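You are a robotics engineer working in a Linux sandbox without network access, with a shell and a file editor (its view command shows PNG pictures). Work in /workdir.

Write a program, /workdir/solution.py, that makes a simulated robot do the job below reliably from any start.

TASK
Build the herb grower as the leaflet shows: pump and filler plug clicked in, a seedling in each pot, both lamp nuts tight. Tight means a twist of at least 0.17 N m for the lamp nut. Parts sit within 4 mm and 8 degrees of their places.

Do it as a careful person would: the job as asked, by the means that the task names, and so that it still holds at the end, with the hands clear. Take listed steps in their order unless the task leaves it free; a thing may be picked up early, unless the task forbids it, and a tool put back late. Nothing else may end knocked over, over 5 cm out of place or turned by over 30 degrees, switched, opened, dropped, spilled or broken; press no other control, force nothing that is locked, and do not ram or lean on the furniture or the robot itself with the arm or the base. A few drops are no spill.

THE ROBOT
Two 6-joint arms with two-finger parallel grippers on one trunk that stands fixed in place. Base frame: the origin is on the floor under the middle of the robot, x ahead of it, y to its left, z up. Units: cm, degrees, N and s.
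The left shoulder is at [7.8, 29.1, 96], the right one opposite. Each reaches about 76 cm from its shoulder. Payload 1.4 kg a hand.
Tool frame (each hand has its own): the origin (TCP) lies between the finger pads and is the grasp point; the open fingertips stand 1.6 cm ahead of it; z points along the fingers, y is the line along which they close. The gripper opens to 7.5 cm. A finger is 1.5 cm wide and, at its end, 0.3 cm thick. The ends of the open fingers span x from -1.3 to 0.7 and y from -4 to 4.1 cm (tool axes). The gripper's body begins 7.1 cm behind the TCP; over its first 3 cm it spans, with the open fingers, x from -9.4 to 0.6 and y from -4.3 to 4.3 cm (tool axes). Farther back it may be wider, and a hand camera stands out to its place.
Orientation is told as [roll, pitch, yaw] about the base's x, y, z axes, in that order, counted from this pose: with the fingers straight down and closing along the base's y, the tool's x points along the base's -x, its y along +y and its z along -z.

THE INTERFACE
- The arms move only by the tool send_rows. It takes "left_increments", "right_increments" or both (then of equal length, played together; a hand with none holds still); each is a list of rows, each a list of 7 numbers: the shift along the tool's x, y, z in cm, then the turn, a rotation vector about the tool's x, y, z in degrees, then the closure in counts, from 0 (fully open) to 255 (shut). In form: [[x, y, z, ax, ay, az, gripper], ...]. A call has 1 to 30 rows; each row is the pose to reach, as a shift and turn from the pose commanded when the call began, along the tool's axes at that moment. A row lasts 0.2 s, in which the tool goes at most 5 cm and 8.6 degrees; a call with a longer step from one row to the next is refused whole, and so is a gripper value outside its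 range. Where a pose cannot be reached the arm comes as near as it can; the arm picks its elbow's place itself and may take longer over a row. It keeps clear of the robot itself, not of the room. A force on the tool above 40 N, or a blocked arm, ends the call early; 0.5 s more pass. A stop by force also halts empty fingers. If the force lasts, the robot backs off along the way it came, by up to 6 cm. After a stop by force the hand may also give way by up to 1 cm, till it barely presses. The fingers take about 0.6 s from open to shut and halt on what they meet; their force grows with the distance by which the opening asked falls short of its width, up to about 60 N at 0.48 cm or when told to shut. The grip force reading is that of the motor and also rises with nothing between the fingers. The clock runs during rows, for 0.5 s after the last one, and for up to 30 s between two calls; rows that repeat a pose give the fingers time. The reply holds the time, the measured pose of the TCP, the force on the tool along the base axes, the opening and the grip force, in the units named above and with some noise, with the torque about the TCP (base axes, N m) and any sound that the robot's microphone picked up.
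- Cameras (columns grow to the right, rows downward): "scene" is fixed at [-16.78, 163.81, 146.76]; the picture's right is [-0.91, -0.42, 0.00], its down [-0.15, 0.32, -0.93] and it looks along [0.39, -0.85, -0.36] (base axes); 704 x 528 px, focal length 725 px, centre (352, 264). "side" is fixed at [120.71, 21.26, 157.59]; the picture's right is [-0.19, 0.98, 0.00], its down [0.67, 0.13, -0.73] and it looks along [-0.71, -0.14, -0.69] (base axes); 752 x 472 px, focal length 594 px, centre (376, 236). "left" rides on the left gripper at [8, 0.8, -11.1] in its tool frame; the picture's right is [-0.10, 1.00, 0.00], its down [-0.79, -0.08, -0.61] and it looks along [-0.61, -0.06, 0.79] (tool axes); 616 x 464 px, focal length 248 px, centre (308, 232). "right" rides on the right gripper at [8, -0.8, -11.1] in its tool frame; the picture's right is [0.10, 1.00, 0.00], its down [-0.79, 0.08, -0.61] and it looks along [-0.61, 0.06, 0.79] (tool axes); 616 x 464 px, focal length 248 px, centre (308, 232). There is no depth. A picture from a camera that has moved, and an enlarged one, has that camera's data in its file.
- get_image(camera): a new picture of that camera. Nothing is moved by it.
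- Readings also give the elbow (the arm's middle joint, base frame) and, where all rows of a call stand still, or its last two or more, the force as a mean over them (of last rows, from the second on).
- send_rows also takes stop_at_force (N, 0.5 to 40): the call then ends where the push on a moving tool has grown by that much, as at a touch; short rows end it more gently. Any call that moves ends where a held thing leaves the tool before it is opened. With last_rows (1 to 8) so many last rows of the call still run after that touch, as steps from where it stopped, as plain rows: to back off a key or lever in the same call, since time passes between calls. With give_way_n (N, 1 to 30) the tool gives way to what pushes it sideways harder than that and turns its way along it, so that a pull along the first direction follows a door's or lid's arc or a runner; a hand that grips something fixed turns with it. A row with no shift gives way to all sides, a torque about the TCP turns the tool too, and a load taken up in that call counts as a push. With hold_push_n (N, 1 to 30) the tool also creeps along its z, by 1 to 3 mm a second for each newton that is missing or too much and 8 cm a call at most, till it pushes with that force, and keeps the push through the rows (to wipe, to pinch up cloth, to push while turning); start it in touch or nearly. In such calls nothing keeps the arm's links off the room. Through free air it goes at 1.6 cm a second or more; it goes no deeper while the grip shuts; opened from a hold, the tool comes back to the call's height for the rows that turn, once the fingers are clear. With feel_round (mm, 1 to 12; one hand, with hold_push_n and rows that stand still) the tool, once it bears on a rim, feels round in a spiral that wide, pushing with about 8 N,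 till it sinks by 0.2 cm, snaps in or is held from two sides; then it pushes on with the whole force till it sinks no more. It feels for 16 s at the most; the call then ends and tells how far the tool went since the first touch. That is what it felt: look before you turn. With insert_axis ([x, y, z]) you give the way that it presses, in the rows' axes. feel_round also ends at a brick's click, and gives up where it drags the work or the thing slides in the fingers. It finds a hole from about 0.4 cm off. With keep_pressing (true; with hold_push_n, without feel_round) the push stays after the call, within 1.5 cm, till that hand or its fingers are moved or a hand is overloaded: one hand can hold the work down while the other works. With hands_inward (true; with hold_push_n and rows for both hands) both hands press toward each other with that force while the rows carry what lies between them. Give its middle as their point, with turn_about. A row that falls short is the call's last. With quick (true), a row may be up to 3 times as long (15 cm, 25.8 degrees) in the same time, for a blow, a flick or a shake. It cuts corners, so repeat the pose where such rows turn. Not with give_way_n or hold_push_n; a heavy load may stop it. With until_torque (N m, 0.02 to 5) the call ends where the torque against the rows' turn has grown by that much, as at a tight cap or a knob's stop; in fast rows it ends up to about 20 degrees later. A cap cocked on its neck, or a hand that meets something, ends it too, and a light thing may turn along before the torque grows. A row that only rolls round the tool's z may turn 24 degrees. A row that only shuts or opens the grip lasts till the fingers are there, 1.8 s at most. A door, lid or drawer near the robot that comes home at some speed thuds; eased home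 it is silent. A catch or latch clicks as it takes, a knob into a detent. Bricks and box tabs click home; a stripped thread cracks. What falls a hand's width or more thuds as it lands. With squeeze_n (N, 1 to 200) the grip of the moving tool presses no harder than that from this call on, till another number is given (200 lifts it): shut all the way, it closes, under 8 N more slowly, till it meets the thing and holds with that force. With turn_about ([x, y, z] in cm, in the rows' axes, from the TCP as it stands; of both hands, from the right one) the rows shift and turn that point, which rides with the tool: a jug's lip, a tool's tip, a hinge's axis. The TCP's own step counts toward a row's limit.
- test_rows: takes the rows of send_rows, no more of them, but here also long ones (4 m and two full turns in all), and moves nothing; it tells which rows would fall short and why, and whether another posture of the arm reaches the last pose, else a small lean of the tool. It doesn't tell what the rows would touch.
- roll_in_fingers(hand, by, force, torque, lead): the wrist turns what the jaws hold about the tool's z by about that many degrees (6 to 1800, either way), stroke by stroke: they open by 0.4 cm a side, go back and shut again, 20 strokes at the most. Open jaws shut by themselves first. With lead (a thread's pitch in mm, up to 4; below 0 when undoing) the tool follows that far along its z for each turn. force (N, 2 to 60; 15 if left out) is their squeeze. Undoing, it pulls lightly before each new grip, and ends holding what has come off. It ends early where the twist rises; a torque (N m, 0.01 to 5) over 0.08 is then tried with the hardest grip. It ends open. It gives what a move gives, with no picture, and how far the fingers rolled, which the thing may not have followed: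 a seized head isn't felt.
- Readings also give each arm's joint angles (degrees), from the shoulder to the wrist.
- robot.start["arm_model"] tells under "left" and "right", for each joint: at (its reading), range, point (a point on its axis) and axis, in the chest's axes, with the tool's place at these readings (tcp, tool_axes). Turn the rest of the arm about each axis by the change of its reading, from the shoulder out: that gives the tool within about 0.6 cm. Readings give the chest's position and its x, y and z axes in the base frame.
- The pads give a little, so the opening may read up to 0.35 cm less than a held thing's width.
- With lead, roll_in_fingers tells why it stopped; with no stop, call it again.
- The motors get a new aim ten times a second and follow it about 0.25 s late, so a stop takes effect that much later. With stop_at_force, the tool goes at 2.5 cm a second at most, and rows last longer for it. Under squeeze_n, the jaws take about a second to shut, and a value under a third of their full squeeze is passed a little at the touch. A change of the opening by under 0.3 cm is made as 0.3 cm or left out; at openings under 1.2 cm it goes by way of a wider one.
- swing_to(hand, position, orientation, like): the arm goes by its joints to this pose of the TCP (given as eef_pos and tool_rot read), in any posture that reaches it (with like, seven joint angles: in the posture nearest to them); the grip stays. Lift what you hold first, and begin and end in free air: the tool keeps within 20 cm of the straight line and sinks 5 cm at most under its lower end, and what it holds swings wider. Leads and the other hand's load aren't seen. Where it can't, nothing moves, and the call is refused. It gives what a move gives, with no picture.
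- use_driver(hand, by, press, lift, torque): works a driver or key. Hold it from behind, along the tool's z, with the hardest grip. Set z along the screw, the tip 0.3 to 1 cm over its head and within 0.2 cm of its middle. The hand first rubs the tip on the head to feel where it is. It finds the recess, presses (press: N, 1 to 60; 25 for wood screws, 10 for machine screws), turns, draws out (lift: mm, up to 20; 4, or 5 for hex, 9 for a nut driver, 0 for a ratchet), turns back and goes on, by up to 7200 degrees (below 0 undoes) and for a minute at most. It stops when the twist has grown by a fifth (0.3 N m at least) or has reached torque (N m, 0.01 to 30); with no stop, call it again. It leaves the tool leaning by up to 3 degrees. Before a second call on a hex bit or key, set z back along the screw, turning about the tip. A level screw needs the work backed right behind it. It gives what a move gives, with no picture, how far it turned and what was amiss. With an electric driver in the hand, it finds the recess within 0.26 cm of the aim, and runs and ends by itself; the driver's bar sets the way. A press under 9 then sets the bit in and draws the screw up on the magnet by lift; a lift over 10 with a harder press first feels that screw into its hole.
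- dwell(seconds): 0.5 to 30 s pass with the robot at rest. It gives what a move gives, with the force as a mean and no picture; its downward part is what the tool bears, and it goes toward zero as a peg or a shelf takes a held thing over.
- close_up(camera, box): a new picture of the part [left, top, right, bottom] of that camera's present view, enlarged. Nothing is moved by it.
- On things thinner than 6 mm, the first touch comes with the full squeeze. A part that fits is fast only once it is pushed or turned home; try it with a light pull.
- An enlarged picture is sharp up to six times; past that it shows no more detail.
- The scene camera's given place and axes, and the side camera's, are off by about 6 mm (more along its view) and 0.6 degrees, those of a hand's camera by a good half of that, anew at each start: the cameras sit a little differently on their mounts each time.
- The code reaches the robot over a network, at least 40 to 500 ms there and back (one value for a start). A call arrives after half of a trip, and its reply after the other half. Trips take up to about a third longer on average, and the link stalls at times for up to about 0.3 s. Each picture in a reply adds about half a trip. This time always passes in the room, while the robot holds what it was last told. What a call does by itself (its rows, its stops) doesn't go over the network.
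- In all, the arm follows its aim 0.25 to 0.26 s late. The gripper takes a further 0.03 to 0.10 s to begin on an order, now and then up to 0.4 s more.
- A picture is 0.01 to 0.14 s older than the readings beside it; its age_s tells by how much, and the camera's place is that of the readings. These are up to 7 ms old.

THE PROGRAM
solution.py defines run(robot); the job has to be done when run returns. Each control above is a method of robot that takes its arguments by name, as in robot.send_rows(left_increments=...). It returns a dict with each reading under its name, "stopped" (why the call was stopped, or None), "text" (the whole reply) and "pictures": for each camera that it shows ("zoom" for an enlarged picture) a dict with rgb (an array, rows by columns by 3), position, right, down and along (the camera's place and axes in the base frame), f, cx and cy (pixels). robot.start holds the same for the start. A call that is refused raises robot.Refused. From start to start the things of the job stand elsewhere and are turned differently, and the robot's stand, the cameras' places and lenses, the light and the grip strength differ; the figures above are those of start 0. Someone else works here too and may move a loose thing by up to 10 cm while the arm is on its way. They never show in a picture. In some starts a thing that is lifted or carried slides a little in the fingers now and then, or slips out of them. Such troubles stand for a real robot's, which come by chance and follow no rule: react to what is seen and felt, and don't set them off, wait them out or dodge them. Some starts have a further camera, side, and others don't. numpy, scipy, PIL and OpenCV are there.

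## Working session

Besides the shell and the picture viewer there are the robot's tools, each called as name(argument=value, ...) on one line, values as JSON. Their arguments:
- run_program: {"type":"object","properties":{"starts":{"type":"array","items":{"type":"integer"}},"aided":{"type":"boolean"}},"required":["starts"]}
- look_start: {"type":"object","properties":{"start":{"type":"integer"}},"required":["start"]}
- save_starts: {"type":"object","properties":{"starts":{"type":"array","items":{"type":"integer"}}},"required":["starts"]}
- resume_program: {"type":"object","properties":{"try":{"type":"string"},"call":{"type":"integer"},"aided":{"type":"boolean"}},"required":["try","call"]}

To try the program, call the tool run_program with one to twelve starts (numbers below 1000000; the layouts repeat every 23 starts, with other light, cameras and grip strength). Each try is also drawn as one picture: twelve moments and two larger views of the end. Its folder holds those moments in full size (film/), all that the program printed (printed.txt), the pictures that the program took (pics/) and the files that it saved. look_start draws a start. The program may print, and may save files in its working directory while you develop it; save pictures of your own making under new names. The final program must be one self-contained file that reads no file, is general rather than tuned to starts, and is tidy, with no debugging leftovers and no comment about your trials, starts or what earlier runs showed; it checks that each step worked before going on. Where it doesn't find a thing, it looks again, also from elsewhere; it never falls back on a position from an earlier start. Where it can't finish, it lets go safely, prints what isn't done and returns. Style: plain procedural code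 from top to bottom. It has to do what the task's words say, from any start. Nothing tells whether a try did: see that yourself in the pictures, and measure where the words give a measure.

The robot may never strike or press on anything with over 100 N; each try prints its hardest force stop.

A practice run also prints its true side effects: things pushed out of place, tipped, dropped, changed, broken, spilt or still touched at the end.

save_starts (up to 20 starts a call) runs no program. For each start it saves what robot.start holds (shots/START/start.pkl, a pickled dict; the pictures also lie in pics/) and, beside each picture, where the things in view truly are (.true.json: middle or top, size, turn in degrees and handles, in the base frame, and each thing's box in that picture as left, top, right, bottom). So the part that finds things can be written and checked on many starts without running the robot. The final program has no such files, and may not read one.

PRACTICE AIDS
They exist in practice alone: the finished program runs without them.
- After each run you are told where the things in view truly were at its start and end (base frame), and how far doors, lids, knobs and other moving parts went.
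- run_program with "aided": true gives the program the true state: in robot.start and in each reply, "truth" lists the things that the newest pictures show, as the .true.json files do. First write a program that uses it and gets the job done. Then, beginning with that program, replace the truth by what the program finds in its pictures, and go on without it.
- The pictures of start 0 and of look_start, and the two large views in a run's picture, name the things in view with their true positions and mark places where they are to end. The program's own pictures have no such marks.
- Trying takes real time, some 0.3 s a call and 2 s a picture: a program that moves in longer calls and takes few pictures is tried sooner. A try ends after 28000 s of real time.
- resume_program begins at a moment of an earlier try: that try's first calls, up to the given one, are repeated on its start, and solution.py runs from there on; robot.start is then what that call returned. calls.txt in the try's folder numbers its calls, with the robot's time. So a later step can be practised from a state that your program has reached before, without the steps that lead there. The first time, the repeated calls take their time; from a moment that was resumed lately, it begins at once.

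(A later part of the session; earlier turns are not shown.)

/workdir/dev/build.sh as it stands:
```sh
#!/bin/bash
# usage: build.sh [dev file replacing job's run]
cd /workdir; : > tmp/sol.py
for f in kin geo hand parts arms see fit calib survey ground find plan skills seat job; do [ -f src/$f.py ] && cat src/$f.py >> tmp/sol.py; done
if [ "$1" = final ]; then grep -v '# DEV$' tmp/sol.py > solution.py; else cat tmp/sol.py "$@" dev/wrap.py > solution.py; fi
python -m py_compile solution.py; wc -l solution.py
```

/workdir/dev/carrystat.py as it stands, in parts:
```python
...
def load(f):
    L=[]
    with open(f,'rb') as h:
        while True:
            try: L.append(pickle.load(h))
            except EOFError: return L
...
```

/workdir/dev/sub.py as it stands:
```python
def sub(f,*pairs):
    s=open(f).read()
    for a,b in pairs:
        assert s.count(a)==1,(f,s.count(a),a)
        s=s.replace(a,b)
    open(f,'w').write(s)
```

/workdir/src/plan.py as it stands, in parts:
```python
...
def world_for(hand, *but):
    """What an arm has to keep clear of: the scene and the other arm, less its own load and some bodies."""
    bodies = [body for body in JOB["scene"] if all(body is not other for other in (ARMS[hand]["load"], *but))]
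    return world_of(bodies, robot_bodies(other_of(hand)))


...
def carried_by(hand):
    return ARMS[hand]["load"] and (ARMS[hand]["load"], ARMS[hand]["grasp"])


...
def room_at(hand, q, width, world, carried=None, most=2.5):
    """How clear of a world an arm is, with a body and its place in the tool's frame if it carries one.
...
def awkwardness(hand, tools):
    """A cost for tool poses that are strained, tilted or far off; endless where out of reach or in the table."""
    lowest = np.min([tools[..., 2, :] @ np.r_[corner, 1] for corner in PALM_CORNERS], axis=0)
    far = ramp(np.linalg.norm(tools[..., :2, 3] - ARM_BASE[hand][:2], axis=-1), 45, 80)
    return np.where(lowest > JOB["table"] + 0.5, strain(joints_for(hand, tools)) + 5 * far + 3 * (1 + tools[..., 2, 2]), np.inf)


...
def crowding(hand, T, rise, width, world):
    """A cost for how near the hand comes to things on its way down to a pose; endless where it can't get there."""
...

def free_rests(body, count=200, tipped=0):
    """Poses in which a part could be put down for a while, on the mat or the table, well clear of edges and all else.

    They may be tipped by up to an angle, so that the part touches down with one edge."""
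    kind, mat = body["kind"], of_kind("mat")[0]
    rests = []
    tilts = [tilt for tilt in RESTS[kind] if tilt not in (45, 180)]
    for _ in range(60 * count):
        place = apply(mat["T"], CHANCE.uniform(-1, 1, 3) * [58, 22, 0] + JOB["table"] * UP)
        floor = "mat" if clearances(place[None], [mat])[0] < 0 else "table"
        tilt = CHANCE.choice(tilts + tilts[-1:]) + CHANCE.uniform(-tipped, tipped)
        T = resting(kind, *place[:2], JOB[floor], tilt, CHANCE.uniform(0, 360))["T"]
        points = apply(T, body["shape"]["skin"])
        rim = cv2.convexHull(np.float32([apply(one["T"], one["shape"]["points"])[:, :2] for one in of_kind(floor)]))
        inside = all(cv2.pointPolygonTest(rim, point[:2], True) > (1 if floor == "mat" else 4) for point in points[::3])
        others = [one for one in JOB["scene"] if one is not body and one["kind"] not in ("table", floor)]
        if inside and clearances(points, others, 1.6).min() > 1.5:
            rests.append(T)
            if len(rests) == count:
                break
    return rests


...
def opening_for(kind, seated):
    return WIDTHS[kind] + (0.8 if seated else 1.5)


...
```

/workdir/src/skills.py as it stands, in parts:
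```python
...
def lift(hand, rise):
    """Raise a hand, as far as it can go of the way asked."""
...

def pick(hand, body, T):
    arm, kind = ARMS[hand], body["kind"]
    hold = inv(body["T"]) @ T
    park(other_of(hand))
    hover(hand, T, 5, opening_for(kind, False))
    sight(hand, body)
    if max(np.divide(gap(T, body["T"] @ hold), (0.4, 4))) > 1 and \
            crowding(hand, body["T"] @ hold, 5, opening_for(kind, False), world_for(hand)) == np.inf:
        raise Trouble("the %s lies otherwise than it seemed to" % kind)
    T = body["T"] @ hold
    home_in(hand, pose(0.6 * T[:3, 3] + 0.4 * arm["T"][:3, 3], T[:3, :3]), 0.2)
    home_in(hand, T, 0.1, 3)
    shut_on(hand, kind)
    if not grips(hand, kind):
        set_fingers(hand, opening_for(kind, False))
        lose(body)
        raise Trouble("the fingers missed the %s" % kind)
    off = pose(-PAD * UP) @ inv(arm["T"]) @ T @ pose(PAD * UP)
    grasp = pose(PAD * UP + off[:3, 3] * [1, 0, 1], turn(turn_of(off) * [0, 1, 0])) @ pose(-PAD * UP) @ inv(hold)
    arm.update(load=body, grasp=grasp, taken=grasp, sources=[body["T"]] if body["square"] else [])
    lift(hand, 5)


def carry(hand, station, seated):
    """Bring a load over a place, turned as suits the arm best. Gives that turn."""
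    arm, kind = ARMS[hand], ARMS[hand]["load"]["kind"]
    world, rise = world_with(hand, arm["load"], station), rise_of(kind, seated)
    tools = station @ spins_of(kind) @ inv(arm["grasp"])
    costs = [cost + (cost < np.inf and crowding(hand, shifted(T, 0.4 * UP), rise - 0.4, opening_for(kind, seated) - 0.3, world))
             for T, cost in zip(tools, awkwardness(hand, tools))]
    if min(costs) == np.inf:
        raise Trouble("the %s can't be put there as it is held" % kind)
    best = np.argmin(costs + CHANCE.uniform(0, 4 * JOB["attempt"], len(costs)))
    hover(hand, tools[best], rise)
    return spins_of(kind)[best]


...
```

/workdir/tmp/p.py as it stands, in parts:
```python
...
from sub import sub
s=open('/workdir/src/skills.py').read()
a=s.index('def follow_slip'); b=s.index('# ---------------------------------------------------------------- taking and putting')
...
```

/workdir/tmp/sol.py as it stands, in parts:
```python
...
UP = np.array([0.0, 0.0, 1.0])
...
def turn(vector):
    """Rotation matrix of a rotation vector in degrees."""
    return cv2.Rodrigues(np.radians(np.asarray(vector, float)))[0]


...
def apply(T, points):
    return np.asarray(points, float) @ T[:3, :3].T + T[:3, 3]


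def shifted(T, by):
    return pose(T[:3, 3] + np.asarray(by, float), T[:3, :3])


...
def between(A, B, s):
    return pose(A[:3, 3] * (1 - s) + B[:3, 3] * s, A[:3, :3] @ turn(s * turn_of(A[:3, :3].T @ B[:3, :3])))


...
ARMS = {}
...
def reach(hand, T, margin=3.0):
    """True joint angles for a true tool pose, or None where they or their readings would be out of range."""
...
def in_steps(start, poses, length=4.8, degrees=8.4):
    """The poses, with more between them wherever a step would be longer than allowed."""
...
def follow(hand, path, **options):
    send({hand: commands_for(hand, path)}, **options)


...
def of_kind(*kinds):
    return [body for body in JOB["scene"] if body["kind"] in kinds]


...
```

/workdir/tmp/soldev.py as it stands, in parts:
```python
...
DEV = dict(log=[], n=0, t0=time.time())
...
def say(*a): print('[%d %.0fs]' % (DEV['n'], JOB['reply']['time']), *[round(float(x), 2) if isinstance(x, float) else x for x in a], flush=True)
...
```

```bash
cd /workdir/dev && python - <<'E'
from sub import sub
sub('/workdir/src/plan.py',
 ('''def free_rests(body, count=200, tipped=0):''','''def rim_of(floor):
    """The outline of the mat or the table."""
    return cv2.convexHull(np.float32([apply(one["T"], one["shape"]["points"])[:, :2] for one in of_kind(floor)]))


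def free_rests(body, count=200, tipped=0):'''),
 ('''        points = apply(T, body["shape"]["skin"])
        rim = cv2.convexHull(np.float32([apply(one["T"], one["shape"]["points"])[:, :2] for one in of_kind(floor)]))
''','''        points, rim = apply(T, body["shape"]["skin"]), rim_of(floor)
'''))
sub('/workdir/src/skills.py',
 ('''def pick(hand, body, T):''','''def lift_load(hand):
    """Raise a load. Near the table's edge it is also taken in over the table, as far as there is room for that."""
    arm, world, rim = ARMS[hand], world_for(hand), rim_of("table")
    start = shifted(arm["T"], 1.5 * UP)

    def margin(T):
        return cv2.pointPolygonTest(rim, T[:2, 3], True)
    goals = [shifted(start, 3.5 * UP + far * turn(heading * UP)[0]) for far in (8, 6, 4) for heading in range(0, 360, 20)]
    for goal in sorted((goal for goal in goals if margin(start) < min(8, margin(goal) - 2)), key=margin, reverse=True):
        path = [reach(hand, T) for T in [between(arm["T"], start, 0.5), start] + in_steps(start, [goal], 1.2)]
        if all(q is not None for q in path) and all(room_at(hand, q, arm["width"], world, carried_by(hand)) > 0.8 for q in path[2:]):
            arm["lead"] = np.zeros(6)
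            say('inward', margin(start), margin(goal))  # DEV
            follow(hand, path)
            return
    say('upward', margin(start))  # DEV
    lift(hand, 5)


def pick(hand, body, T):'''),
 ('''if body["square"] else [])
    lift(hand, 5)
''','''if body["square"] else [])
    lift_load(hand)
'''),
 ('''    costs = [cost + (cost < np.inf and crowding(hand, shifted(T, 0.4 * UP), rise - 0.4, opening_for(kind, seated) - 0.3, world))
             for T, cost in zip(tools, awkwardness(hand, tools))]
''','''    widths = opening_for(kind, seated) - np.array([0.3, 0])
    costs = [cost + (cost < np.inf and min(crowding(hand, shifted(T, 0.4 * UP), rise - 0.4, width, world) for width in widths))
             for T, cost in zip(tools, awkwardness(hand, tools))]
'''))
E
cd /workdir; dev/build.sh; for d in runs/060_* runs/064_*; do s=${d##*start}; echo -n "$((s%23)): "; grep -h "\] take" $d/log.txt | sed 's/\[ */[/g' | awk '{gsub(/\[/,"",$7); if ($7<38.5) printf "%s %s; ", $4,$7}'; echo; done | sort -n
```

```text
2671 solution.py
0: plug 37.02; seedling 37.59; 
1: pot 35.42; pot 35.04; seedling 37.82; nut 37.22; 
2: seedling 36.36; 
3: 
4: pot 34.43; 
5: pump -2.02; pump 32.46; pump 32.34; deck 24.71; pot 11.75; pot -2.72; pot 17.88; pot 20.35; post 24.45; post 15.62; post 17.63; post 14.17; 
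5: pump -2.12; pump 38.11; deck 24.63; pot -2.81; pot 17.81; pot 11.7; pot 20.3; post 22.86; post 15.63; 
6: pot 37.09; seedling 36.55; seedling 37.26; seedling 37.27; 
7: plug 37.05; pot 35.59; seedling 37.13; 
8: pot 35.64; seedling 38.08; 
9: pump 34.46; pot 34.68; seedling 38.05; 
10: pot 35.7; seedling 33.75; seedling 33.92; 
11: seedling 36.19; 
12: seedling 36.25; 
13: plug 38.26; pot 36.95; pot 37.09; 
14: pot 36.77; pot 36.21; seedling 37.75; nut 37.14; 
15: pot 36.22; 
16: pot 34.18; pot 34.56; seedling 36.56; nut 38.38; nut 38.4; 
17: plug 38.12; nut 38.47; 
18: plug 37.91; nut 37.04; 
19: plug 37.98; pot 35.03; seedling 37.24; 
20: plug 37.71; pot 34.82; seedling 37.07; 
21: pump 35.18; pump 36.53; plug 33.01; pot 35.66; pot 35.08; seedling 35.48; post 36.96; nut 35.15; nut 35.21; 
22: pump 34.92; seedling 33.95; 
```

run_program(starts=[162,167,168,170,171,172,175,177,180,181,182,183], aided=true)

```text
start 162: the program ran to its end; ended at 1414 s after 776 calls; force stops 0; side effects: none; picture: runs/067_start162/film.png
truly, at the start (base frame, cm): grower tank middle [52.0, 7.5, 77.9], turned -90.0 degrees; pot deck middle [64.5, 34.5, 76.4], turned -90.0 degrees; grow pot middle [40.5, 56.1, 76.1], turned 127.0 degrees; seedling plug middle [60.1, -34.4, 78.2], turned 38.0 degrees; grow pot middle [35.4, 42.0, 75.8], turned -111.0 degrees; seedling plug middle [41.7, -43.4, 77.3], turned -145.0 degrees; grow pot middle [35.0, 19.2, 75.8], turned -141.0 degrees; seedling plug middle [37.9, -19.4, 77.3], turned 71.0 degrees; grow pot middle [39.2, 30.0, 77.0], turned -12.0 degrees; seedling plug middle [40.5, -33.5, 78.2], turned 25.0 degrees; lamp post middle [60.6, -22.5, 76.4], turned -90.0 degrees; lamp post middle [60.6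, -29.0, 76.4], turned -90.0 degrees; lamp bar middle [66.8, 0.0, 75.7], turned -90.0 degrees; water pump middle [59.4, 57.7, 75.3], turned 11.0 degrees; filler plug middle [50.2, 42.5, 75.8], turned 123.0 degrees; lamp nut middle [55.7, -17.3, 75.5], turned -85.0 degrees
truly, at the end (base frame, cm): grower tank middle [52.0, 7.5, 77.9], turned -90.0 degrees; pot deck middle [51.9, 7.5, 81.7], turned -90.0 degrees; grow pot middle [52.0, 2.3, 80.2], turned 3.0 degrees; seedling plug middle [52.0, -3.3, 81.8], turned 47.0 degrees; grow pot middle [52.0, 18.1, 80.2], turned -36.0 degrees; seedling plug middle [51.9, 12.8, 81.8], turned -83.0 degrees; grow pot middle [51.9, 12.7, 80.2], turned -72.0 degrees; seedling plug middle [52.0, 18.0, 81.8], turned 69.0 degrees; grow pot middle [51.9, -3.2, 80.2], turned -108.0 degrees; seedling plug middle [52.0, 2.2, 81.8], turned 150.0 degrees; lamp post middle [52.0, -7.7, 85.9], turned -95.0 degrees; lamp post middle [52.0, 22.7, 85.9], turned 175.0 degrees; lamp bar middle [52.0, 7.6, 93.1], turned -90.0 degrees; water pump middle [52.0, 7.5, 77.9], turned 156.0 degrees; filler plug middle [51.9, 7.5, 83.6], turned -82.0 degrees; lamp nut middle [52.0, 22.7, 94.2], turned 136.0 degrees
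real 2709 s, cpu 327 s, 528 MB

start 167: the program ran to its end; ended at 1494 s after 749 calls; force stops 0; side effects: none; picture: runs/067_start167/film.png
truly, at the start (base frame, cm): grower tank middle [51.9, 2.3, 77.9], turned -89.0 degrees; pot deck middle [64.5, 34.5, 76.4], turned -90.0 degrees; grow pot middle [40.3, 43.4, 77.0], turned -166.0 degrees; seedling plug middle [37.2, -24.5, 77.3], turned -128.0 degrees; grow pot middle [52.5, 36.2, 77.0], turned -166.0 degrees; seedling plug middle [36.5, -18.4, 77.3], turned 75.0 degrees; grow pot middle [39.3, 13.8, 77.0], turned -116.0 degrees; seedling plug middle [41.3, -41.3, 77.3], turned -69.0 degrees; grow pot middle [37.1, 22.1, 76.1], turned 105.0 degrees; seedling plug middle [37.2, -35.5, 77.3], turned -168.0 degrees; lamp post middle [60.6, -22.5, 76.4], turned -90.0 degrees; lamp post middle [60.6, -29.0, 76.4], turned -90.0 degrees; lamp bar middle [66.8, 0.0, 75.7], turned -90.0 degrees; water pump middle [51.6, 55.4, 75.3], turned 9.0 degrees; filler plug middle [44.3, 36.3, 75.8], turned -113.0 degrees; lamp nut middle [48.9, -43.3, 74.6], turned 21.0 degrees
truly, at the end (base frame, cm): grower tank middle [51.9, 2.3, 77.9], turned -89.0 degrees; pot deck middle [51.8, 2.2, 81.7], turned -89.0 degrees; grow pot middle [51.8, 7.4, 80.2], turned 31.0 degrees; seedling plug middle [52.0, -8.2, 81.8], turned -38.0 degrees; grow pot middle [51.5, 12.7, 80.2], turned 156.0 degrees; seedling plug middle [51.5, 12.8, 81.8], turned 89.0 degrees; grow pot middle [52.0, -8.3, 80.2], turned -95.0 degrees; seedling plug middle [51.9, 7.4, 81.8], turned 11.0 degrees; grow pot middle [52.0, -3.0, 80.2], turned -7.0 degrees; seedling plug middle [52.0, -3.1, 81.8], turned -142.0 degrees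; lamp post middle [51.5, 17.5, 85.9], turned -93.0 degrees; lamp post middle [52.3, -12.9, 85.9], turned -94.0 degrees; lamp bar middle [52.0, 2.4, 93.1], turned -89.0 degrees; water pump middle [51.9, 2.3, 77.9], turned 168.0 degrees; filler plug middle [51.8, 2.2, 83.6], turned 143.0 degrees; lamp nut middle [52.3, -12.9, 94.2], turned 83.0 degrees
real 2712 s, cpu 315 s, 514 MB

start 168: the program ran to its end; ended at 1360 s after 719 calls; force stops 0; side effects: none; picture: runs/067_start168/film.png
truly, at the start (base frame, cm): grower tank middle [52.0, 17.5, 77.9], turned -90.0 degrees; pot deck middle [64.5, 44.5, 76.4], turned -90.0 degrees; grow pot middle [46.2, 66.1, 76.1], turned 25.0 degrees; seedling plug middle [37.1, -25.7, 77.3], turned -137.0 degrees; grow pot middle [49.4, 51.5, 77.0], turned 52.0 degrees; seedling plug middle [63.1, -26.0, 77.3], turned -39.0 degrees; grow pot middle [52.5, 44.1, 77.0], turned -79.0 degrees; seedling plug middle [54.4, -5.0, 78.2], turned -87.0 degrees; grow pot middle [35.6, 16.2, 75.8], turned 101.0 degrees; seedling plug middle [50.4, -33.6, 77.3], turned -8.0 degrees; lamp post middle [60.6, -12.5, 76.4], turned -90.0 degrees; lamp post middle [60.6, -19.0, 76.4], turned -90.0 degrees; lamp bar middle [66.8, 10.0, 75.7], turned -90.0 degrees; water pump middle [41.6, 57.4, 76.2], turned -142.0 degrees; filler plug middle [37.1, 46.3, 74.9], turned 78.0 degrees; lamp nut middle [56.1, -27.7, 74.6], turned -103.0 degrees
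truly, at the end (base frame, cm): grower tank middle [52.0, 17.5, 77.9], turned -90.0 degrees; pot deck middle [52.1, 17.4, 81.7], turned -90.0 degrees; grow pot middle [52.0, 28.1, 80.2], turned -101.0 degrees; seedling plug middle [52.1, 22.6, 81.8], turned -110.0 degrees; grow pot middle [52.1, 6.9, 80.2], turned -19.0 degrees; seedling plug middle [52.2, 6.9, 81.8], turned -31.0 degrees; grow pot middle [52.0, 12.1, 80.2], turned -171.0 degrees; seedling plug middle [52.0, 28.2, 81.8], turned -124.0 degrees; grow pot middle [52.1, 22.6, 80.2], turned 144.0 degrees; seedling plug middle [52.0, 12.1, 81.8], turned -41.0 degrees; lamp post middle [51.9, 2.3, 85.9], turned -95.0 degrees; lamp post middle [52.0, 32.7, 85.9], turned -94.0 degrees; lamp bar middle [52.0, 17.5, 93.1], turned -90.0 degrees; water pump middle [52.0, 17.5, 77.9], turned 60.0 degrees; filler plug middle [52.1, 17.4, 83.6], turned -44.0 degrees; lamp nut middle [51.9, 2.3, 94.2], turned -19.0 degrees
real 2654 s, cpu 318 s, 335 MB

start 170: the program ran to its end; ended at 1518 s after 766 calls; force stops 0; side effects: none; picture: runs/067_start170/film.png
truly, at the start (base frame, cm): grower tank middle [52.0, 17.5, 77.9], turned -90.0 degrees; pot deck middle [64.5, 44.5, 76.4], turned -90.0 degrees; grow pot middle [38.6, 62.8, 76.1], turned 116.0 degrees; seedling plug middle [39.2, -19.5, 78.2], turned -28.0 degrees; grow pot middle [54.0, 48.0, 77.0], turned -90.0 degrees; seedling plug middle [54.7, -22.8, 78.2], turned -92.0 degrees; grow pot middle [39.7, 16.0, 77.0], turned 60.0 degrees; seedling plug middle [38.1, -30.4, 77.3], turned 59.0 degrees; grow pot middle [34.7, 27.1, 75.8], turned 100.0 degrees; seedling plug middle [51.5, -29.8, 77.3], turned -74.0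 degrees; lamp post middle [60.6, -12.5, 76.4], turned -90.0 degrees; lamp post middle [60.6, -19.0, 76.4], turned -90.0 degrees; lamp bar middle [66.8, 10.0, 75.7], turned -90.0 degrees; water pump middle [34.5, 51.7, 75.3], turned -157.0 degrees; filler plug middle [44.2, 49.8, 75.8], turned -14.0 degrees; lamp nut middle [62.2, -22.6, 75.5], turned -109.0 degrees
truly, at the end (base frame, cm): grower tank middle [52.0, 17.5, 77.9], turned -90.0 degrees; pot deck middle [52.0, 17.4, 81.7], turned -90.0 degrees; grow pot middle [52.0, 12.3, 80.2], turned -105.0 degrees; seedling plug middle [51.9, 28.0, 81.8], turned -7.0 degrees; grow pot middle [52.0, 28.0, 80.2], turned 52.0 degrees; seedling plug middle [52.0, 6.9, 81.8], turned -18.0 degrees; grow pot middle [52.0, 6.9, 80.2], turned -5.0 degrees; seedling plug middle [51.9, 22.8, 81.8], turned 133.0 degrees; grow pot middle [51.9, 22.7, 80.2], turned -143.0 degrees; seedling plug middle [52.0, 12.3, 81.8], turned -37.0 degrees; lamp post middle [51.9, 2.3, 85.9], turned -5.0 degrees; lamp post middle [52.0, 32.7, 85.9], turned -95.0 degrees; lamp bar middle [52.0, 17.5, 93.1], turned -90.0 degrees; water pump middle [52.0, 17.5, 77.9], turned -98.0 degrees; filler plug middle [52.0, 17.4, 83.6], turned -47.0 degrees; lamp nut middle [51.9, 2.3, 94.2], turned -53.0 degrees
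real 2875 s, cpu 313 s, 328 MB

start 171: the program ran to its end; ended at 1388 s after 736 calls; force stops 0; side effects: none; picture: runs/067_start171/film.png
truly, at the start (base frame, cm): grower tank middle [52.0, 12.5, 77.9], turned -90.0 degrees; pot deck middle [64.5, 39.5, 76.4], turned -90.0 degrees; grow pot middle [41.7, 52.6, 77.0], turned 126.0 degrees; seedling plug middle [33.9, -21.0, 75.5], turned 94.0 degrees; grow pot middle [51.3, 44.5, 77.0], turned 101.0 degrees; seedling plug middle [49.7, -9.2, 78.2], turned 106.0 degrees; grow pot middle [54.0, 35.0, 77.0], turned -90.0 degrees; seedling plug middle [56.1, -8.5, 78.2], turned 64.0 degrees; grow pot middle [35.7, 34.9, 76.1], turned 77.0 degrees; seedling plug middle [34.0, -26.1, 75.5], turned -93.0 degrees; lamp post middle [60.6, -17.5, 76.4], turned -90.0 degrees; lamp post middle [60.6, -24.0, 76.4], turned -90.0 degrees; lamp bar middle [66.8, 5.0, 75.7], turned -90.0 degrees; water pump middle [53.8, 58.2, 75.3], turned -76.0 degrees; filler plug middle [41.6, 45.5, 75.8], turned 145.0 degrees; lamp nut middle [55.5, -37.7, 74.6], turned -50.0 degrees
truly, at the end (base frame, cm): grower tank middle [52.0, 12.5, 77.9], turned -90.0 degrees; pot deck middle [52.0, 12.5, 81.7], turned -90.0 degrees; grow pot middle [51.9, 7.3, 80.2], turned 86.0 degrees; seedling plug middle [52.0, 7.3, 81.8], turned -51.0 degrees; grow pot middle [52.1, 23.0, 80.2], turned 142.0 degrees; seedling plug middle [52.1, 23.0, 81.8], turned 121.0 degrees; grow pot middle [51.9, 17.6, 80.2], turned -37.0 degrees; seedling plug middle [51.8, 17.7, 81.8], turned 53.0 degrees; grow pot middle [51.9, 1.8, 80.2], turned 94.0 degrees; seedling plug middle [52.0, 1.9, 81.8], turned 33.0 degrees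; lamp post middle [52.0, 27.7, 85.9], turned -95.0 degrees; lamp post middle [52.0, -2.7, 85.9], turned -95.0 degrees; lamp bar middle [52.0, 12.5, 93.1], turned -90.0 degrees; water pump middle [52.0, 12.5, 77.9], turned 76.0 degrees; filler plug middle [52.0, 12.5, 83.6], turned -95.0 degrees; lamp nut middle [52.0, -2.7, 94.2], turned 21.0 degrees
real 2569 s, cpu 296 s, 301 MB

start 172: the program ran to its end; ended at 1664 s after 807 calls; force stops 0; side effects: none; picture: runs/067_start172/film.png
truly, at the start (base frame, cm): grower tank middle [52.0, 7.5, 77.9], turned -90.0 degrees; pot deck middle [64.5, 34.5, 76.4], turned -90.0 degrees; grow pot middle [55.0, 48.2, 77.0], turned -57.0 degrees; seedling plug middle [40.7, -28.8, 78.2], turned 148.0 degrees; grow pot middle [54.0, 39.8, 77.0], turned -140.0 degrees; seedling plug middle [40.0, -33.7, 78.2], turned -6.0 degrees; grow pot middle [39.2, 25.0, 77.0], turned 110.0 degrees; seedling plug middle [36.2, -18.2, 77.3], turned 134.0 degrees; grow pot middle [40.3, 13.1, 77.0], turned -90.0 degrees; seedling plug middle [39.0, -40.4, 77.3], turned 99.0 degrees; lamp post middle [60.6, -22.5, 76.4], turned -90.0 degrees; lamp post middle [60.6, -29.0, 76.4], turned -90.0 degrees; lamp bar middle [66.8, 0.0, 75.7], turned -90.0 degrees; water pump middle [42.8, 45.7, 76.2], turned 143.0 degrees; filler plug middle [45.7, 39.9, 75.8], turned 43.0 degrees; lamp nut middle [53.5, -15.0, 75.5], turned -90.0 degrees
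truly, at the end (base frame, cm): grower tank middle [52.0, 7.5, 77.9], turned -90.0 degrees; pot deck middle [51.9, 7.4, 81.7], turned -90.0 degrees; grow pot middle [51.9, 18.1, 80.2], turned -147.0 degrees; seedling plug middle [51.9, 12.8, 81.8], turned -110.0 degrees; grow pot middle [51.9, 12.7, 80.2], turned -148.0 degrees; seedling plug middle [52.0, -3.2, 81.8], turned 87.0 degrees; grow pot middle [52.0, 2.2, 80.2], turned 141.0 degrees; seedling plug middle [52.0, 18.2, 81.8], turned 169.0 degrees; grow pot middle [52.0, -3.2, 80.2], turned -49.0 degrees; seedling plug middle [52.0, 2.2, 81.8], turned -147.0 degrees; lamp post middle [52.0, 22.7, 85.9], turned -95.0 degrees; lamp post middle [52.0, -7.7, 85.9], turned -95.0 degrees; lamp bar middle [52.1, 7.4, 93.1], turned -90.0 degrees; water pump middle [52.0, 7.5, 77.9], turned 164.0 degrees; filler plug middle [51.9, 7.4, 83.6], turned 150.0 degrees; lamp nut middle [52.0, 22.7, 94.2], turned -158.0 degrees
real 2990 s, cpu 333 s, 532 MB

start 175: the program ran to its end; ended at 1349 s after 705 calls; force stops 0; side effects: none; picture: runs/067_start175/film.png
truly, at the start (base frame, cm): grower tank middle [52.0, 7.5, 77.9], turned -90.0 degrees; pot deck middle [64.5, 34.5, 76.4], turned -90.0 degrees; grow pot middle [45.5, 54.4, 76.1], turned 81.0 degrees; seedling plug middle [56.3, -40.7, 77.3], turned 6.0 degrees; grow pot middle [54.0, 38.0, 77.0], turned -90.0 degrees; seedling plug middle [63.7, -33.0, 78.2], turned 0.0 degrees; grow pot middle [36.2, 24.0, 76.1], turned -12.0 degrees; seedling plug middle [55.1, -32.7, 78.2], turned 180.0 degrees; grow pot middle [36.8, 33.4, 76.1], turned -173.0 degrees; seedling plug middle [37.8, -36.1, 77.3], turned 101.0 degrees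; lamp post middle [60.6, -22.5, 76.4], turned -90.0 degrees; lamp post middle [60.6, -29.0, 76.4], turned -90.0 degrees; lamp bar middle [66.8, 0.0, 75.7], turned -90.0 degrees; water pump middle [42.1, 46.0, 76.2], turned 148.0 degrees; filler plug middle [46.6, 39.2, 75.8], turned -176.0 degrees; lamp nut middle [41.2, -18.0, 75.5], turned -68.0 degrees
truly, at the end (base frame, cm): grower tank middle [52.0, 7.5, 77.9], turned -90.0 degrees; pot deck middle [51.9, 7.4, 81.7], turned -90.0 degrees; grow pot middle [51.8, 12.8, 80.2], turned 145.0 degrees; seedling plug middle [51.8, 2.1, 81.8], turned 73.0 degrees; grow pot middle [52.0, 17.9, 80.2], turned 135.0 degrees; seedling plug middle [51.8, -3.4, 81.8], turned 19.0 degrees; grow pot middle [51.8, -3.2, 80.2], turned 27.0 degrees; seedling plug middle [51.7, 12.7, 81.8], turned -126.0 degrees; grow pot middle [51.9, 2.2, 80.2], turned -157.0 degrees; seedling plug middle [52.0, 17.9, 81.8], turned -134.0 degrees; lamp post middle [51.9, 22.7, 85.9], turned -95.0 degrees; lamp post middle [52.0, -7.7, 85.9], turned -95.0 degrees; lamp bar middle [52.0, 7.4, 93.1], turned -90.0 degrees; water pump middle [52.0, 7.5, 77.9], turned -118.0 degrees; filler plug middle [51.9, 7.4, 83.6], turned -69.0 degrees; lamp nut middle [51.9, 22.7, 94.2], turned -39.0 degrees
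real 2544 s, cpu 282 s, 282 MB

start 177: the program ran to its end; ended at 1459 s after 733 calls; force stops 0; side effects: none; picture: runs/067_start177/film.png
truly, at the start (base frame, cm): grower tank middle [52.0, 17.5, 77.9], turned -90.0 degrees; pot deck middle [64.5, 44.5, 76.4], turned -90.0 degrees; grow pot middle [44.0, 63.6, 75.8], turned -33.0 degrees; seedling plug middle [54.8, -33.8, 77.3], turned -48.0 degrees; grow pot middle [34.3, 48.0, 75.8], turned -99.0 degrees; seedling plug middle [36.6, -20.8, 77.3], turned -38.0 degrees; grow pot middle [42.6, 33.8, 77.0], turned 52.0 degrees; seedling plug middle [60.4, -3.4, 78.2], turned -30.0 degrees; grow pot middle [34.6, 25.9, 75.8], turned -54.0 degrees; seedling plug middle [45.3, -30.1, 77.3], turned -153.0 degrees; lamp post middle [60.6, -12.5, 76.4], turned -90.0 degrees; lamp post middle [60.6, -19.0, 76.4], turned -90.0 degrees; lamp bar middle [66.8, 10.0, 75.7], turned -90.0 degrees; water pump middle [50.8, 59.0, 76.2], turned 28.0 degrees; filler plug middle [49.4, 47.9, 75.8], turned 133.0 degrees; lamp nut middle [42.0, -15.6, 75.5], turned -95.0 degrees
truly, at the end (base frame, cm): grower tank middle [51.9, 17.5, 77.9], turned -90.0 degrees; pot deck middle [52.0, 17.4, 81.7], turned -90.0 degrees; grow pot middle [52.0, 22.6, 80.2], turned -135.0 degrees; seedling plug middle [51.8, 6.9, 81.8], turned -18.0 degrees; grow pot middle [51.9, 12.3, 80.2], turned 150.0 degrees; seedling plug middle [52.0, 28.0, 81.8], turned 3.0 degrees; grow pot middle [51.9, 6.8, 80.2], turned -43.0 degrees; seedling plug middle [52.0, 22.6, 81.8], turned -23.0 degrees; grow pot middle [52.0, 28.0, 80.2], turned 87.0 degrees; seedling plug middle [51.9, 12.3, 81.8], turned -55.0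 degrees; lamp post middle [52.0, 32.7, 85.9], turned -95.0 degrees; lamp post middle [51.9, 2.3, 85.9], turned -96.0 degrees; lamp bar middle [52.0, 17.5, 93.1], turned -91.0 degrees; water pump middle [51.9, 17.5, 77.9], turned 127.0 degrees; filler plug middle [52.0, 17.4, 83.6], turned -57.0 degrees; lamp nut middle [52.0, 32.7, 94.2], turned -93.0 degrees
real 2698 s, cpu 300 s, 517 MB

start 180: the program ran to its end; ended at 857 s after 445 calls; force stops 0; side effects: none; picture: runs/067_start180/film.png
truly, at the start (base frame, cm): grower tank middle [52.0, 7.5, 77.9], turned -90.0 degrees; pot deck middle [64.5, 34.5, 76.4], turned -90.0 degrees; grow pot middle [43.3, 54.6, 76.1], turned 88.0 degrees; seedling plug middle [41.8, -43.3, 77.3], turned 122.0 degrees; grow pot middle [54.6, 35.8, 77.0], turned 103.0 degrees; seedling plug middle [37.3, -24.2, 77.3], turned -57.0 degrees; grow pot middle [42.5, 12.5, 77.0], turned -10.0 degrees; seedling plug middle [61.6, -40.1, 75.5], turned -171.0 degrees; grow pot middle [35.0, 27.0, 75.8], turned -77.0 degrees; seedling plug middle [51.0, -12.9, 78.2], turned -64.0 degrees; lamp post middle [60.6, -22.5, 76.4], turned -90.0 degrees; lamp post middle [60.6, -29.0, 76.4], turned -90.0 degrees; lamp bar middle [66.8, 0.0, 75.7], turned -90.0 degrees; water pump middle [53.6, 54.6, 75.3], turned -16.0 degrees; filler plug middle [37.9, 35.3, 75.0], turned 79.0 degrees; lamp nut middle [39.1, -34.0, 75.5], turned -127.0 degrees
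truly, at the end (base frame, cm): grower tank middle [52.0, 7.5, 77.9], turned -90.0 degrees; pot deck middle [64.5, 34.5, 76.4], turned -90.0 degrees; grow pot middle [43.3, 54.6, 76.1], turned 88.0 degrees; seedling plug middle [41.8, -43.3, 77.3], turned 122.0 degrees; grow pot middle [54.6, 35.8, 77.0], turned 103.0 degrees; seedling plug middle [37.3, -24.2, 77.3], turned -57.0 degrees; grow pot middle [42.5, 12.5, 77.0], turned -10.0 degrees; seedling plug middle [61.6, -40.1, 75.5], turned -171.0 degrees; grow pot middle [35.0, 27.0, 75.8], turned -77.0 degrees; seedling plug middle [51.0, -12.9, 78.2], turned -64.0 degrees; lamp post middle [60.6, -22.5, 76.4], turned -90.0 degrees; lamp post middle [60.6, -29.0, 76.4], turned -90.0 degrees; lamp bar middle [66.8, 0.0, 75.7], turned -90.0 degrees; water pump middle [53.6, 54.6, 75.3], turned -16.0 degrees; filler plug middle [37.9, 35.3, 75.0], turned 79.0 degrees; lamp nut middle [39.1, -34.0, 75.5], turned -127.0 degrees
real 1498 s, cpu 234 s, 342 MB

start 181: the program ran to its end; ended at 1587 s after 824 calls; force stops 0; side effects: none; picture: runs/067_start181/film.png
truly, at the start (base frame, cm): grower tank middle [52.0, 2.5, 77.9], turned -90.0 degrees; pot deck middle [64.5, 29.5, 76.4], turned -90.0 degrees; grow pot middle [47.1, 50.7, 76.1], turned -122.0 degrees; seedling plug middle [37.0, -36.3, 77.3], turned -39.0 degrees; grow pot middle [51.0, 36.6, 77.0], turned -116.0 degrees; seedling plug middle [52.5, -42.1, 77.3], turned -109.0 degrees; grow pot middle [47.6, 24.1, 77.0], turned 178.0 degrees; seedling plug middle [53.5, -19.5, 78.2], turned -54.0 degrees; grow pot middle [34.9, 13.4, 75.8], turned -91.0 degrees; seedling plug middle [58.6, -44.7, 77.3], turned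 123.0 degrees; lamp post middle [60.6, -27.5, 76.4], turned -90.0 degrees; lamp post middle [60.6, -34.0, 76.4], turned -90.0 degrees; lamp bar middle [66.8, -5.0, 75.7], turned -90.0 degrees; water pump middle [51.3, 43.1, 76.2], turned 17.0 degrees; filler plug middle [37.9, 32.5, 75.2], turned 101.0 degrees; lamp nut middle [41.2, -27.3, 75.5], turned 163.0 degrees
truly, at the end (base frame, cm): grower tank middle [51.7, 2.6, 77.9], turned -90.0 degrees; pot deck middle [51.6, 2.6, 81.7], turned -90.0 degrees; grow pot middle [51.7, 7.7, 80.2], turned 151.0 degrees; seedling plug middle [51.7, 13.1, 81.8], turned 90.0 degrees; grow pot middle [51.6, -2.7, 80.2], turned -146.0 degrees; seedling plug middle [51.7, 7.8, 81.8], turned -37.0 degrees; grow pot middle [51.7, -8.0, 80.2], turned 166.0 degrees; seedling plug middle [51.6, -2.6, 81.8], turned -12.0 degrees; grow pot middle [51.7, 13.2, 80.2], turned -36.0 degrees; seedling plug middle [51.8, -7.9, 81.8], turned 161.0 degrees; lamp post middle [51.8, 17.8, 85.9], turned 175.0 degrees; lamp post middle [51.6, -12.6, 85.9], turned -96.0 degrees; lamp bar middle [51.8, 2.7, 93.1], turned -90.0 degrees; water pump middle [51.7, 2.6, 77.9], turned 170.0 degrees; filler plug middle [51.6, 2.6, 83.6], turned 179.0 degrees; lamp nut middle [51.8, 17.8, 94.2], turned -146.0 degrees
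real 2926 s, cpu 325 s, 318 MB

start 182: the program ran to its end; ended at 1514 s after 717 calls; force stops 0; side effects: none; picture: runs/067_start182/film.png
truly, at the start (base frame, cm): grower tank middle [47.0, 42.5, 77.9], turned -90.0 degrees; pot deck middle [59.5, 69.5, 76.4], turned -90.0 degrees; grow pot middle [41.9, 83.6, 77.0], turned 142.0 degrees; seedling plug middle [35.4, 16.6, 78.2], turned 0.0 degrees; grow pot middle [44.5, 74.6, 77.0], turned -119.0 degrees; seedling plug middle [56.6, 22.2, 78.2], turned 79.0 degrees; grow pot middle [35.6, 47.0, 77.0], turned 27.0 degrees; seedling plug middle [51.5, -4.5, 75.5], turned 173.0 degrees; grow pot middle [35.0, 55.0, 77.0], turned -79.0 degrees; seedling plug middle [59.2, 2.2, 78.2], turned -175.0 degrees; lamp post middle [55.6, 12.5, 76.4], turned -90.0 degrees; lamp post middle [55.6, 6.0, 76.4], turned -90.0 degrees; lamp bar middle [61.8, 35.0, 75.7], turned -90.0 degrees; water pump middle [35.2, 81.2, 76.2], turned 73.0 degrees; filler plug middle [32.9, 71.5, 75.0], turned 128.0 degrees; lamp nut middle [38.4, -6.2, 74.6], turned -56.0 degrees
truly, at the end (base frame, cm): grower tank middle [47.0, 42.5, 77.9], turned -90.0 degrees; pot deck middle [46.9, 42.5, 81.7], turned -90.0 degrees; grow pot middle [47.0, 53.1, 80.2], turned 50.0 degrees; seedling plug middle [46.9, 53.1, 81.8], turned 141.0 degrees; grow pot middle [46.9, 47.8, 80.2], turned 134.0 degrees; seedling plug middle [46.9, 47.7, 81.8], turned -37.0 degrees; grow pot middle [46.8, 37.4, 80.2], turned 13.0 degrees; seedling plug middle [47.0, 31.9, 81.8], turned -57.0 degrees; grow pot middle [47.0, 32.0, 80.2], turned -79.0 degrees; seedling plug middle [46.9, 37.4, 81.8], turned -72.0 degrees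; lamp post middle [47.0, 57.7, 85.9], turned -95.0 degrees; lamp post middle [47.0, 27.3, 85.9], turned -95.0 degrees; lamp bar middle [47.1, 42.6, 93.1], turned -90.0 degrees; water pump middle [47.0, 42.5, 77.9], turned 40.0 degrees; filler plug middle [46.9, 42.5, 83.6], turned 83.0 degrees; lamp nut middle [47.0, 27.3, 94.2], turned 41.0 degrees
real 2735 s, cpu 318 s, 325 MB

start 183: the program ran to its end; ended at 1406 s after 777 calls; force stops 0; side effects: none; picture: runs/067_start183/film.png
truly, at the start (base frame, cm): grower tank middle [52.0, 7.5, 77.9], turned -90.0 degrees; pot deck middle [64.5, 34.5, 76.4], turned -90.0 degrees; grow pot middle [54.5, 53.9, 76.1], turned 82.0 degrees; seedling plug middle [42.2, -39.4, 77.3], turned 179.0 degrees; grow pot middle [54.0, 38.0, 77.0], turned -90.0 degrees; seedling plug middle [58.3, -33.4, 78.2], turned -72.0 degrees; grow pot middle [54.0, 30.0, 77.0], turned -90.0 degrees; seedling plug middle [62.4, -40.2, 77.3], turned -97.0 degrees; grow pot middle [42.4, 28.9, 77.0], turned -61.0 degrees; seedling plug middle [34.0, -29.7, 75.5], turned 92.0 degrees; lamp post middle [60.6, -22.5, 76.4], turned -90.0 degrees; lamp post middle [60.6, -29.0, 76.4], turned -90.0 degrees; lamp bar middle [66.8, 0.0, 75.7], turned -90.0 degrees; water pump middle [35.0, 38.0, 75.3], turned -100.0 degrees; filler plug middle [42.6, 35.8, 75.8], turned -82.0 degrees; lamp nut middle [56.6, -18.0, 75.5], turned -13.0 degrees
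truly, at the end (base frame, cm): grower tank middle [51.9, 7.5, 77.9], turned -90.0 degrees; pot deck middle [51.9, 7.5, 81.7], turned -90.0 degrees; grow pot middle [51.9, 18.1, 80.2], turned 60.0 degrees; seedling plug middle [51.8, 18.1, 81.8], turned -56.0 degrees; grow pot middle [51.8, 12.7, 80.2], turned -95.0 degrees; seedling plug middle [51.9, 12.6, 81.8], turned -65.0 degrees; grow pot middle [52.0, 2.4, 80.2], turned -153.0 degrees; seedling plug middle [52.0, 2.4, 81.8], turned -73.0 degrees; grow pot middle [51.9, -3.1, 80.2], turned -36.0 degrees; seedling plug middle [51.9, -3.0, 81.8], turned -111.0 degrees; lamp post middle [51.9, 22.7, 85.9], turned -95.0 degrees; lamp post middle [51.9, -7.7, 85.9], turned -95.0 degrees; lamp bar middle [51.9, 7.4, 93.1], turned -90.0 degrees; water pump middle [51.9, 7.5, 77.9], turned 89.0 degrees; filler plug middle [51.9, 7.5, 83.6], turned 29.0 degrees; lamp nut middle [51.9, -7.7, 94.2], turned 36.0 degrees
real 2696 s, cpu 315 s, 293 MB
```

```bash
cd /workdir; cp tmp/final_1.py solution.py; cut -c1-200 runs/067_start180/log.txt | head -70; for d in runs/067_*; do echo "== $d $(grep -h END $d/log.txt) $(grep -h -E 'inward' $d/log.txt | awk '{printf "%s>%s ",$4,$5}') up: $(grep -h upward $d/log.txt | awk '$4<8{printf "%s ",$4}')"; [ $d != runs/067_start180 ] && grep -h -E "TROUBLE|Error" $d/log.txt|cut -c1-110; done
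```

```text
   sightings 2142 0 median miss px 5.01 jit [0.03 0.02 0.02 0.02 0.02 0.02] 306
   sightings 2681 6 median miss px 0.31 jit [0.03 0.03 0.02 0.02 0.03 0.03] 338
   gain left [1.03 1.05 1.08]
   gain right [1.14 0.98 0.93]
   gain left [0.99 1.   1.03]
   gain right [1.49 1.29 1.36]
   sightings 3190 0 median miss px 0.45 jit [0.03 0.02 0.02 0.02 0.02 0.02] 412
   sightings 4272 14 median miss px 0.39 jit [0.03 0.03 0.02 0.03 0.02 0.03] 479
   gain left [1.03 1.05 1.08]
   gain right [1.14 0.98 0.93]
   gain left [0.98 0.99 1.03]
   gain right [1.41 1.23 1.28]
      [51.99  7.45 77.87] 6 tank 0 g250.6 s0.96 m0.87|
      [64.54 34.41 76.43] 6 deck 0 g161.6 s0.99 m0.90|
      [66.72 -0.04 75.69] 6 bar 0 g70.5 s0.93 m0.96|
      [38.01 35.21 75.03] 6 plug 10 g5.4 s0.84 m0.95| plug 10 g5.4 s0.84 m0.92| plug 9 g5.4 s0.83 m0.93|
      [ 49.61 -39.61  74.46] 6 nut 1 g3.2 s0.70 m0.91| nut 57 g3.2 s0.76 m0.65| nut 115 g3.0 s0.79 m0.68|
      [ 39.   -33.94  75.41] 6 nut 0 g4.0 s0.74 m0.98| nut 63 g3.8 s0.80 m0.69| nut 70 g3.6 s0.82 m0.61|
      [54.66 35.71 77.02] 6 pot 0 g17.5 s0.87 m0.98| pot 174 g13.9 s0.62 m0.66| pot 90 g12.9 s0.70 m0.28|
      [42.52 12.48 76.99] 6 pot 0 g18.6 s0.90 m0.98| pot 154 g14.1 s0.72 m0.27| pot 88 g13.5 s0.70 m0.28|
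      [43.41 54.58 76.16] 6 pot 0 g15.8 s0.84 m1.00| pot 71 g12.4 s0.66 m0.35| pot 163 g12.5 s0.65 m0.27|
      [35.08 26.98 75.8 ] 6 pot 75 g13.7 s0.81 m0.89| pot 75 g13.7 s0.82 m0.88| pot 176 g11.3 s0.65 m0.33|
      [52.95 54.74 75.38] 6 seedling 85 g4.8 s0.41 m0.73| pump 114 g4.8 s0.48 m0.25| pump 64 g4.7 s0.43 m0.19|
      [ 50.96 -12.89  78.18] 6 seedling 0 g7.2 s0.58 m0.95| pump 7 g4.0 s0.37 m0.44| seedling 71 g2.5 s0.20 m0.28|
      [ 41.68 -43.22  77.26] 6 seedling 0 g5.5 s0.44 m0.85| pump 6 g2.5 s0.22 m0.40| seedling 115 g2.4 s0.18 m0.33|
      [ 37.24 -24.15  77.31] 6 seedling 0 g4.3 s0.40 m0.97| pump 3 g2.1 s0.21 m0.45| seedling 80 g0.1 s0.01 m0.26|
      [ 60.51 -22.5   76.32] 6 post 90 g16.4 s0.75 m0.79| post 89 g16.0 s0.72 m0.70| post 88 g15.9 s0.75 m0.57|
      [ 60.47 -29.    76.28] 6 post 90 g18.7 s0.77 m0.81| post 88 g18.8 s0.78 m0.67| post 89 g17.6 s0.76 m0.56|
[101 207s] found 
   tank m0.87 w0.87 1 err [-0.02 -0.05 -0.03] tilt 0.0/0 
   deck m0.90 w0.97 1 err [ 0.05 -0.09 -0.  ] tilt 0.0/0 
   bar m0.96 w0.98 1 err [-0.05 -0.05 -0.06] tilt 0.0/0 
   plug m0.95 w0.97 0 err [ 0.11 -0.09  0.03] tilt 10.2/9 
   nut m0.91 w0.84 1 err [10.49 -5.61 -0.97] tilt 0.0/0 
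   nut m0.98 w0.96 1 err [-0.1   0.06 -0.06] tilt 0.0/0 
   pot m0.98 w0.92 1 err [ 0.06 -0.09 -0.01] tilt 0.0/0 
   pot m0.98 w0.95 1 err [ 0.02 -0.03 -0.01] tilt 0.0/0 
   pot m1.00 w0.97 1 err [ 0.1  -0.02  0.02] tilt 0.0/0 
   pot m0.89 w0.78 1 err [ 0.07 -0.04  0.08] tilt 75.0/75 
   seedling m0.73 w0.70 1 err [ 1.99 67.63 -2.7 ] tilt 80.0/0 
   seedling m0.95 w0.93 1 err [-0.04  0.01 -0.01] tilt 0.0/0 
   seedling m0.85 w0.94 1 err [-0.12  0.08 -0.01] tilt 0.0/0 
   seedling m0.97 w0.82 1 err [-0.07  0.05 -0.  ] tilt 0.0/0 
   post m0.79 w0.87 1 err [-0.1   0.   -0.07] tilt 90.0/90 
   post m0.81 w0.84 1 err [-0.15  0.01 -0.08] tilt 90.0/90
[101 207s] kept STEP
[103 207s]   refit tank n1513 m0.82 w0.86 err [ 0.03  0.05 -0.05] tilt 0.0/0 |
[103 207s] WATCH tank 1513 0.82 0.86 |
      [65.76 26.07 73.8 ] 2 pump 41 g0.8 s0.62 m0.00| pump 138 g0.6 s0.30 m0.00| pump 90 g0.0 s0.00 m0.00|
      [52.25 23.1  77.79] 2 pump 33 g0.3 s0.30 m0.75| pump 37 g0.2 s0.17 m0.50| pump 139 g0.4 s0.35 m0.00|
      [30.39 -6.87 76.11] 2 pump 86 g-0.5 s-0.36 m0.00| pump 94 g-0.4 s-0.39 m0.22| pump 1 g-0.7 s-0.32 m0.40|
      [30.39 -6.87 76.11] 2 pump 86 g-0.5 s-0.36 m0.00| pump 94 g-0.4 s-0.39 m0.22| pump 1 g-0.7 s-0.32 m0.40|
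      [30.39 -6.87 76.11] 2 pump 86 g-0.5 s-0.36 m0.00| pump 94 g-0.4 s-0.39 m0.22| pump 1 g-0.7 s-0.32 m0.40|
      [52.03 -7.15 73.55] 2 pump 133 g0.4 s0.56 m0.00| pump 48 g0.2 s0.13 m0.37| pump 3 g0.1 s0.05 m0.29|
      [53.98 22.83 74.78] 4 pump 112 g0.4 s0.29 m0.60| pump 66 g0.3 s0.27 m0.34| pump 37 g0.3 s0.30 m0.14|
      [65.63 25.85 74.05] 6 pump 67 g0.6 s0.31 m0.00| pump 40 g0.6 s0.46 m0.00| pump 112 g0.3 s0.14 m0.00|
[130 254s] looked 13 missing ['pump'] post err [-0.15  0.01 -0.08] tilt 90.0/90
[130 254s] TROUBLE the pump can't be found
Trouble: the pump can't be found
[130 254s] kept STEP
[132 254s]   refit tank n706 m0.81 w0.71 err [ 0.1   0.03 -0.05] tilt 0.0/0 |
[132 254s] WATCH tank 706 0.81 0.71 |
      [46.64 19.43 78.18] 2 pump 130 g0.7 s0.58 m0.30| pump 131 g0.7 s0.51 m0.30| pump 48 g0.7 s0.53 m0.29|
      [31.93  3.92 75.25] 3 pump 91 g-0.6 s-0.05 m0.48| pump 12 g-1.1 s-0.11 m0.20| pump 90 g-1.2 s-0.11 m0.16|
      [31.89  5.13 76.6 ] 3 pump 9 g-0.9 s-0.09 m0.21| pump 92 g-0.6 s-0.06 m0.46| pump 164 g-0.7 s-0.08 m0.38|
      [31.95  4.   75.3 ] 3 pump 91 g-0.7 s-0.06 m0.38| pump 99 g-0.9 s-0.08 m0.26| pump 89 g-0.7 s-0.07 m0.50|
      [53.95 -6.8  73.94] 4 pump 91 g0.4 s0.58 m0.00| pump 88 g0.3 s0.33 m0.00| pump 32 g0.3 s0.49 m0.00|
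      [54.15 21.38 73.52] 6 pump 36 g0.2 s0.43 m0.20| pump 112 g0.3 s0.66 m0.00| pump 141 g0.3 s0.62 m0.00|
      [52.98 21.82 73.89] 6 pump 51 g0.1 s0.29 m0.17| pump 127 g0.1 s0.12 m0.33| pump 52 g0.1 s0.76 m0.00|
[162 310s] looked 14 missing ['pump'] post err [-0.15  0.01 -0.08] tilt 90.0/90
== runs/067_start162 [774 1414s] END 0 5.31>13.31 6.75>14.27 -0.72>7.28 -0.97>7.03 3.83>9.96 7.59>13.72 6.69>14.69 7.73>10.73 7.75>11.51 3.19>11.19  up: 
== runs/067_start167 [747 1494s] END 0 6.45>10.98 4.41>12.41 3.41>9.62 7.48>15.04 3.49>11.48 4.09>12.09 7.87>15.34  up: 
== runs/067_start168 [717 1360s] END 0 5.37>13.37 1.64>9.64 5.3>12.82 7.37>15.25 7.31>15.31  up: 
[584 1086s] TROUBLE stopped in row 12 (left hand): the held thing left the tool; the commanded pose is now the
== runs/067_start170 [764 1518s] END 0 0.79>8.79 7.84>15.84 6.09>10.68 4.93>12.93 -1.23>6.77 5.18>12.7 4.43>11.95 7.94>11.7  up: 7.23 
[251 486s] TROUBLE the pot isn't where it was
[677 1320s] TROUBLE a pose is out of the right arm's reach
== runs/067_start171 [734 1388s] END 0 1.88>9.88 7.87>15.87 -0.83>7.17 -1.19>6.81  up: 6.74 
== runs/067_start172 [805 1662s] END 0 7.33>11.33 6.28>14.28 3.48>9.61 7.79>15.79 6.15>13.83 6.95>14.95  up: 
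[132 275s] TROUBLE the deck isn't where it was
== runs/067_start175 [703 1348s] END 0 3.82>11.82 4.42>12.42 4.87>12.87 7.89>10.99 3.98>11.97  up: 
== runs/067_start177 [731 1458s] END 0 -1.94>6.06 -0.98>7.02 3.52>9.59 5.26>7.3  up: 
[529 985s] TROUBLE the nut lies otherwise than it seemed to
== runs/067_start180 [443 856s] END 5  up: 
== runs/067_start181 [822 1586s] END 0 3.63>11.63 -1.1>6.9 3.44>11.44 7.38>11.38 7.29>11.29  up: 
[154 290s] TROUBLE stopped in row 5 (left hand): the held thing left the tool; the commanded pose is now the m
[418 744s] TROUBLE stopped in row 6 (right hand): the held thing left the tool; the commanded pose is now the 
== runs/067_start182 [715 1513s] END 0 6.67>12.62 7.56>15.56 6.89>14.88  up: 
== runs/067_start183 [775 1406s] END 0 3.14>11.14 0.57>8.57 7.76>11.76  up: 
[165 297s] TROUBLE the tank isn't where it was
[288 493s] TROUBLE the pot isn't where it was
```

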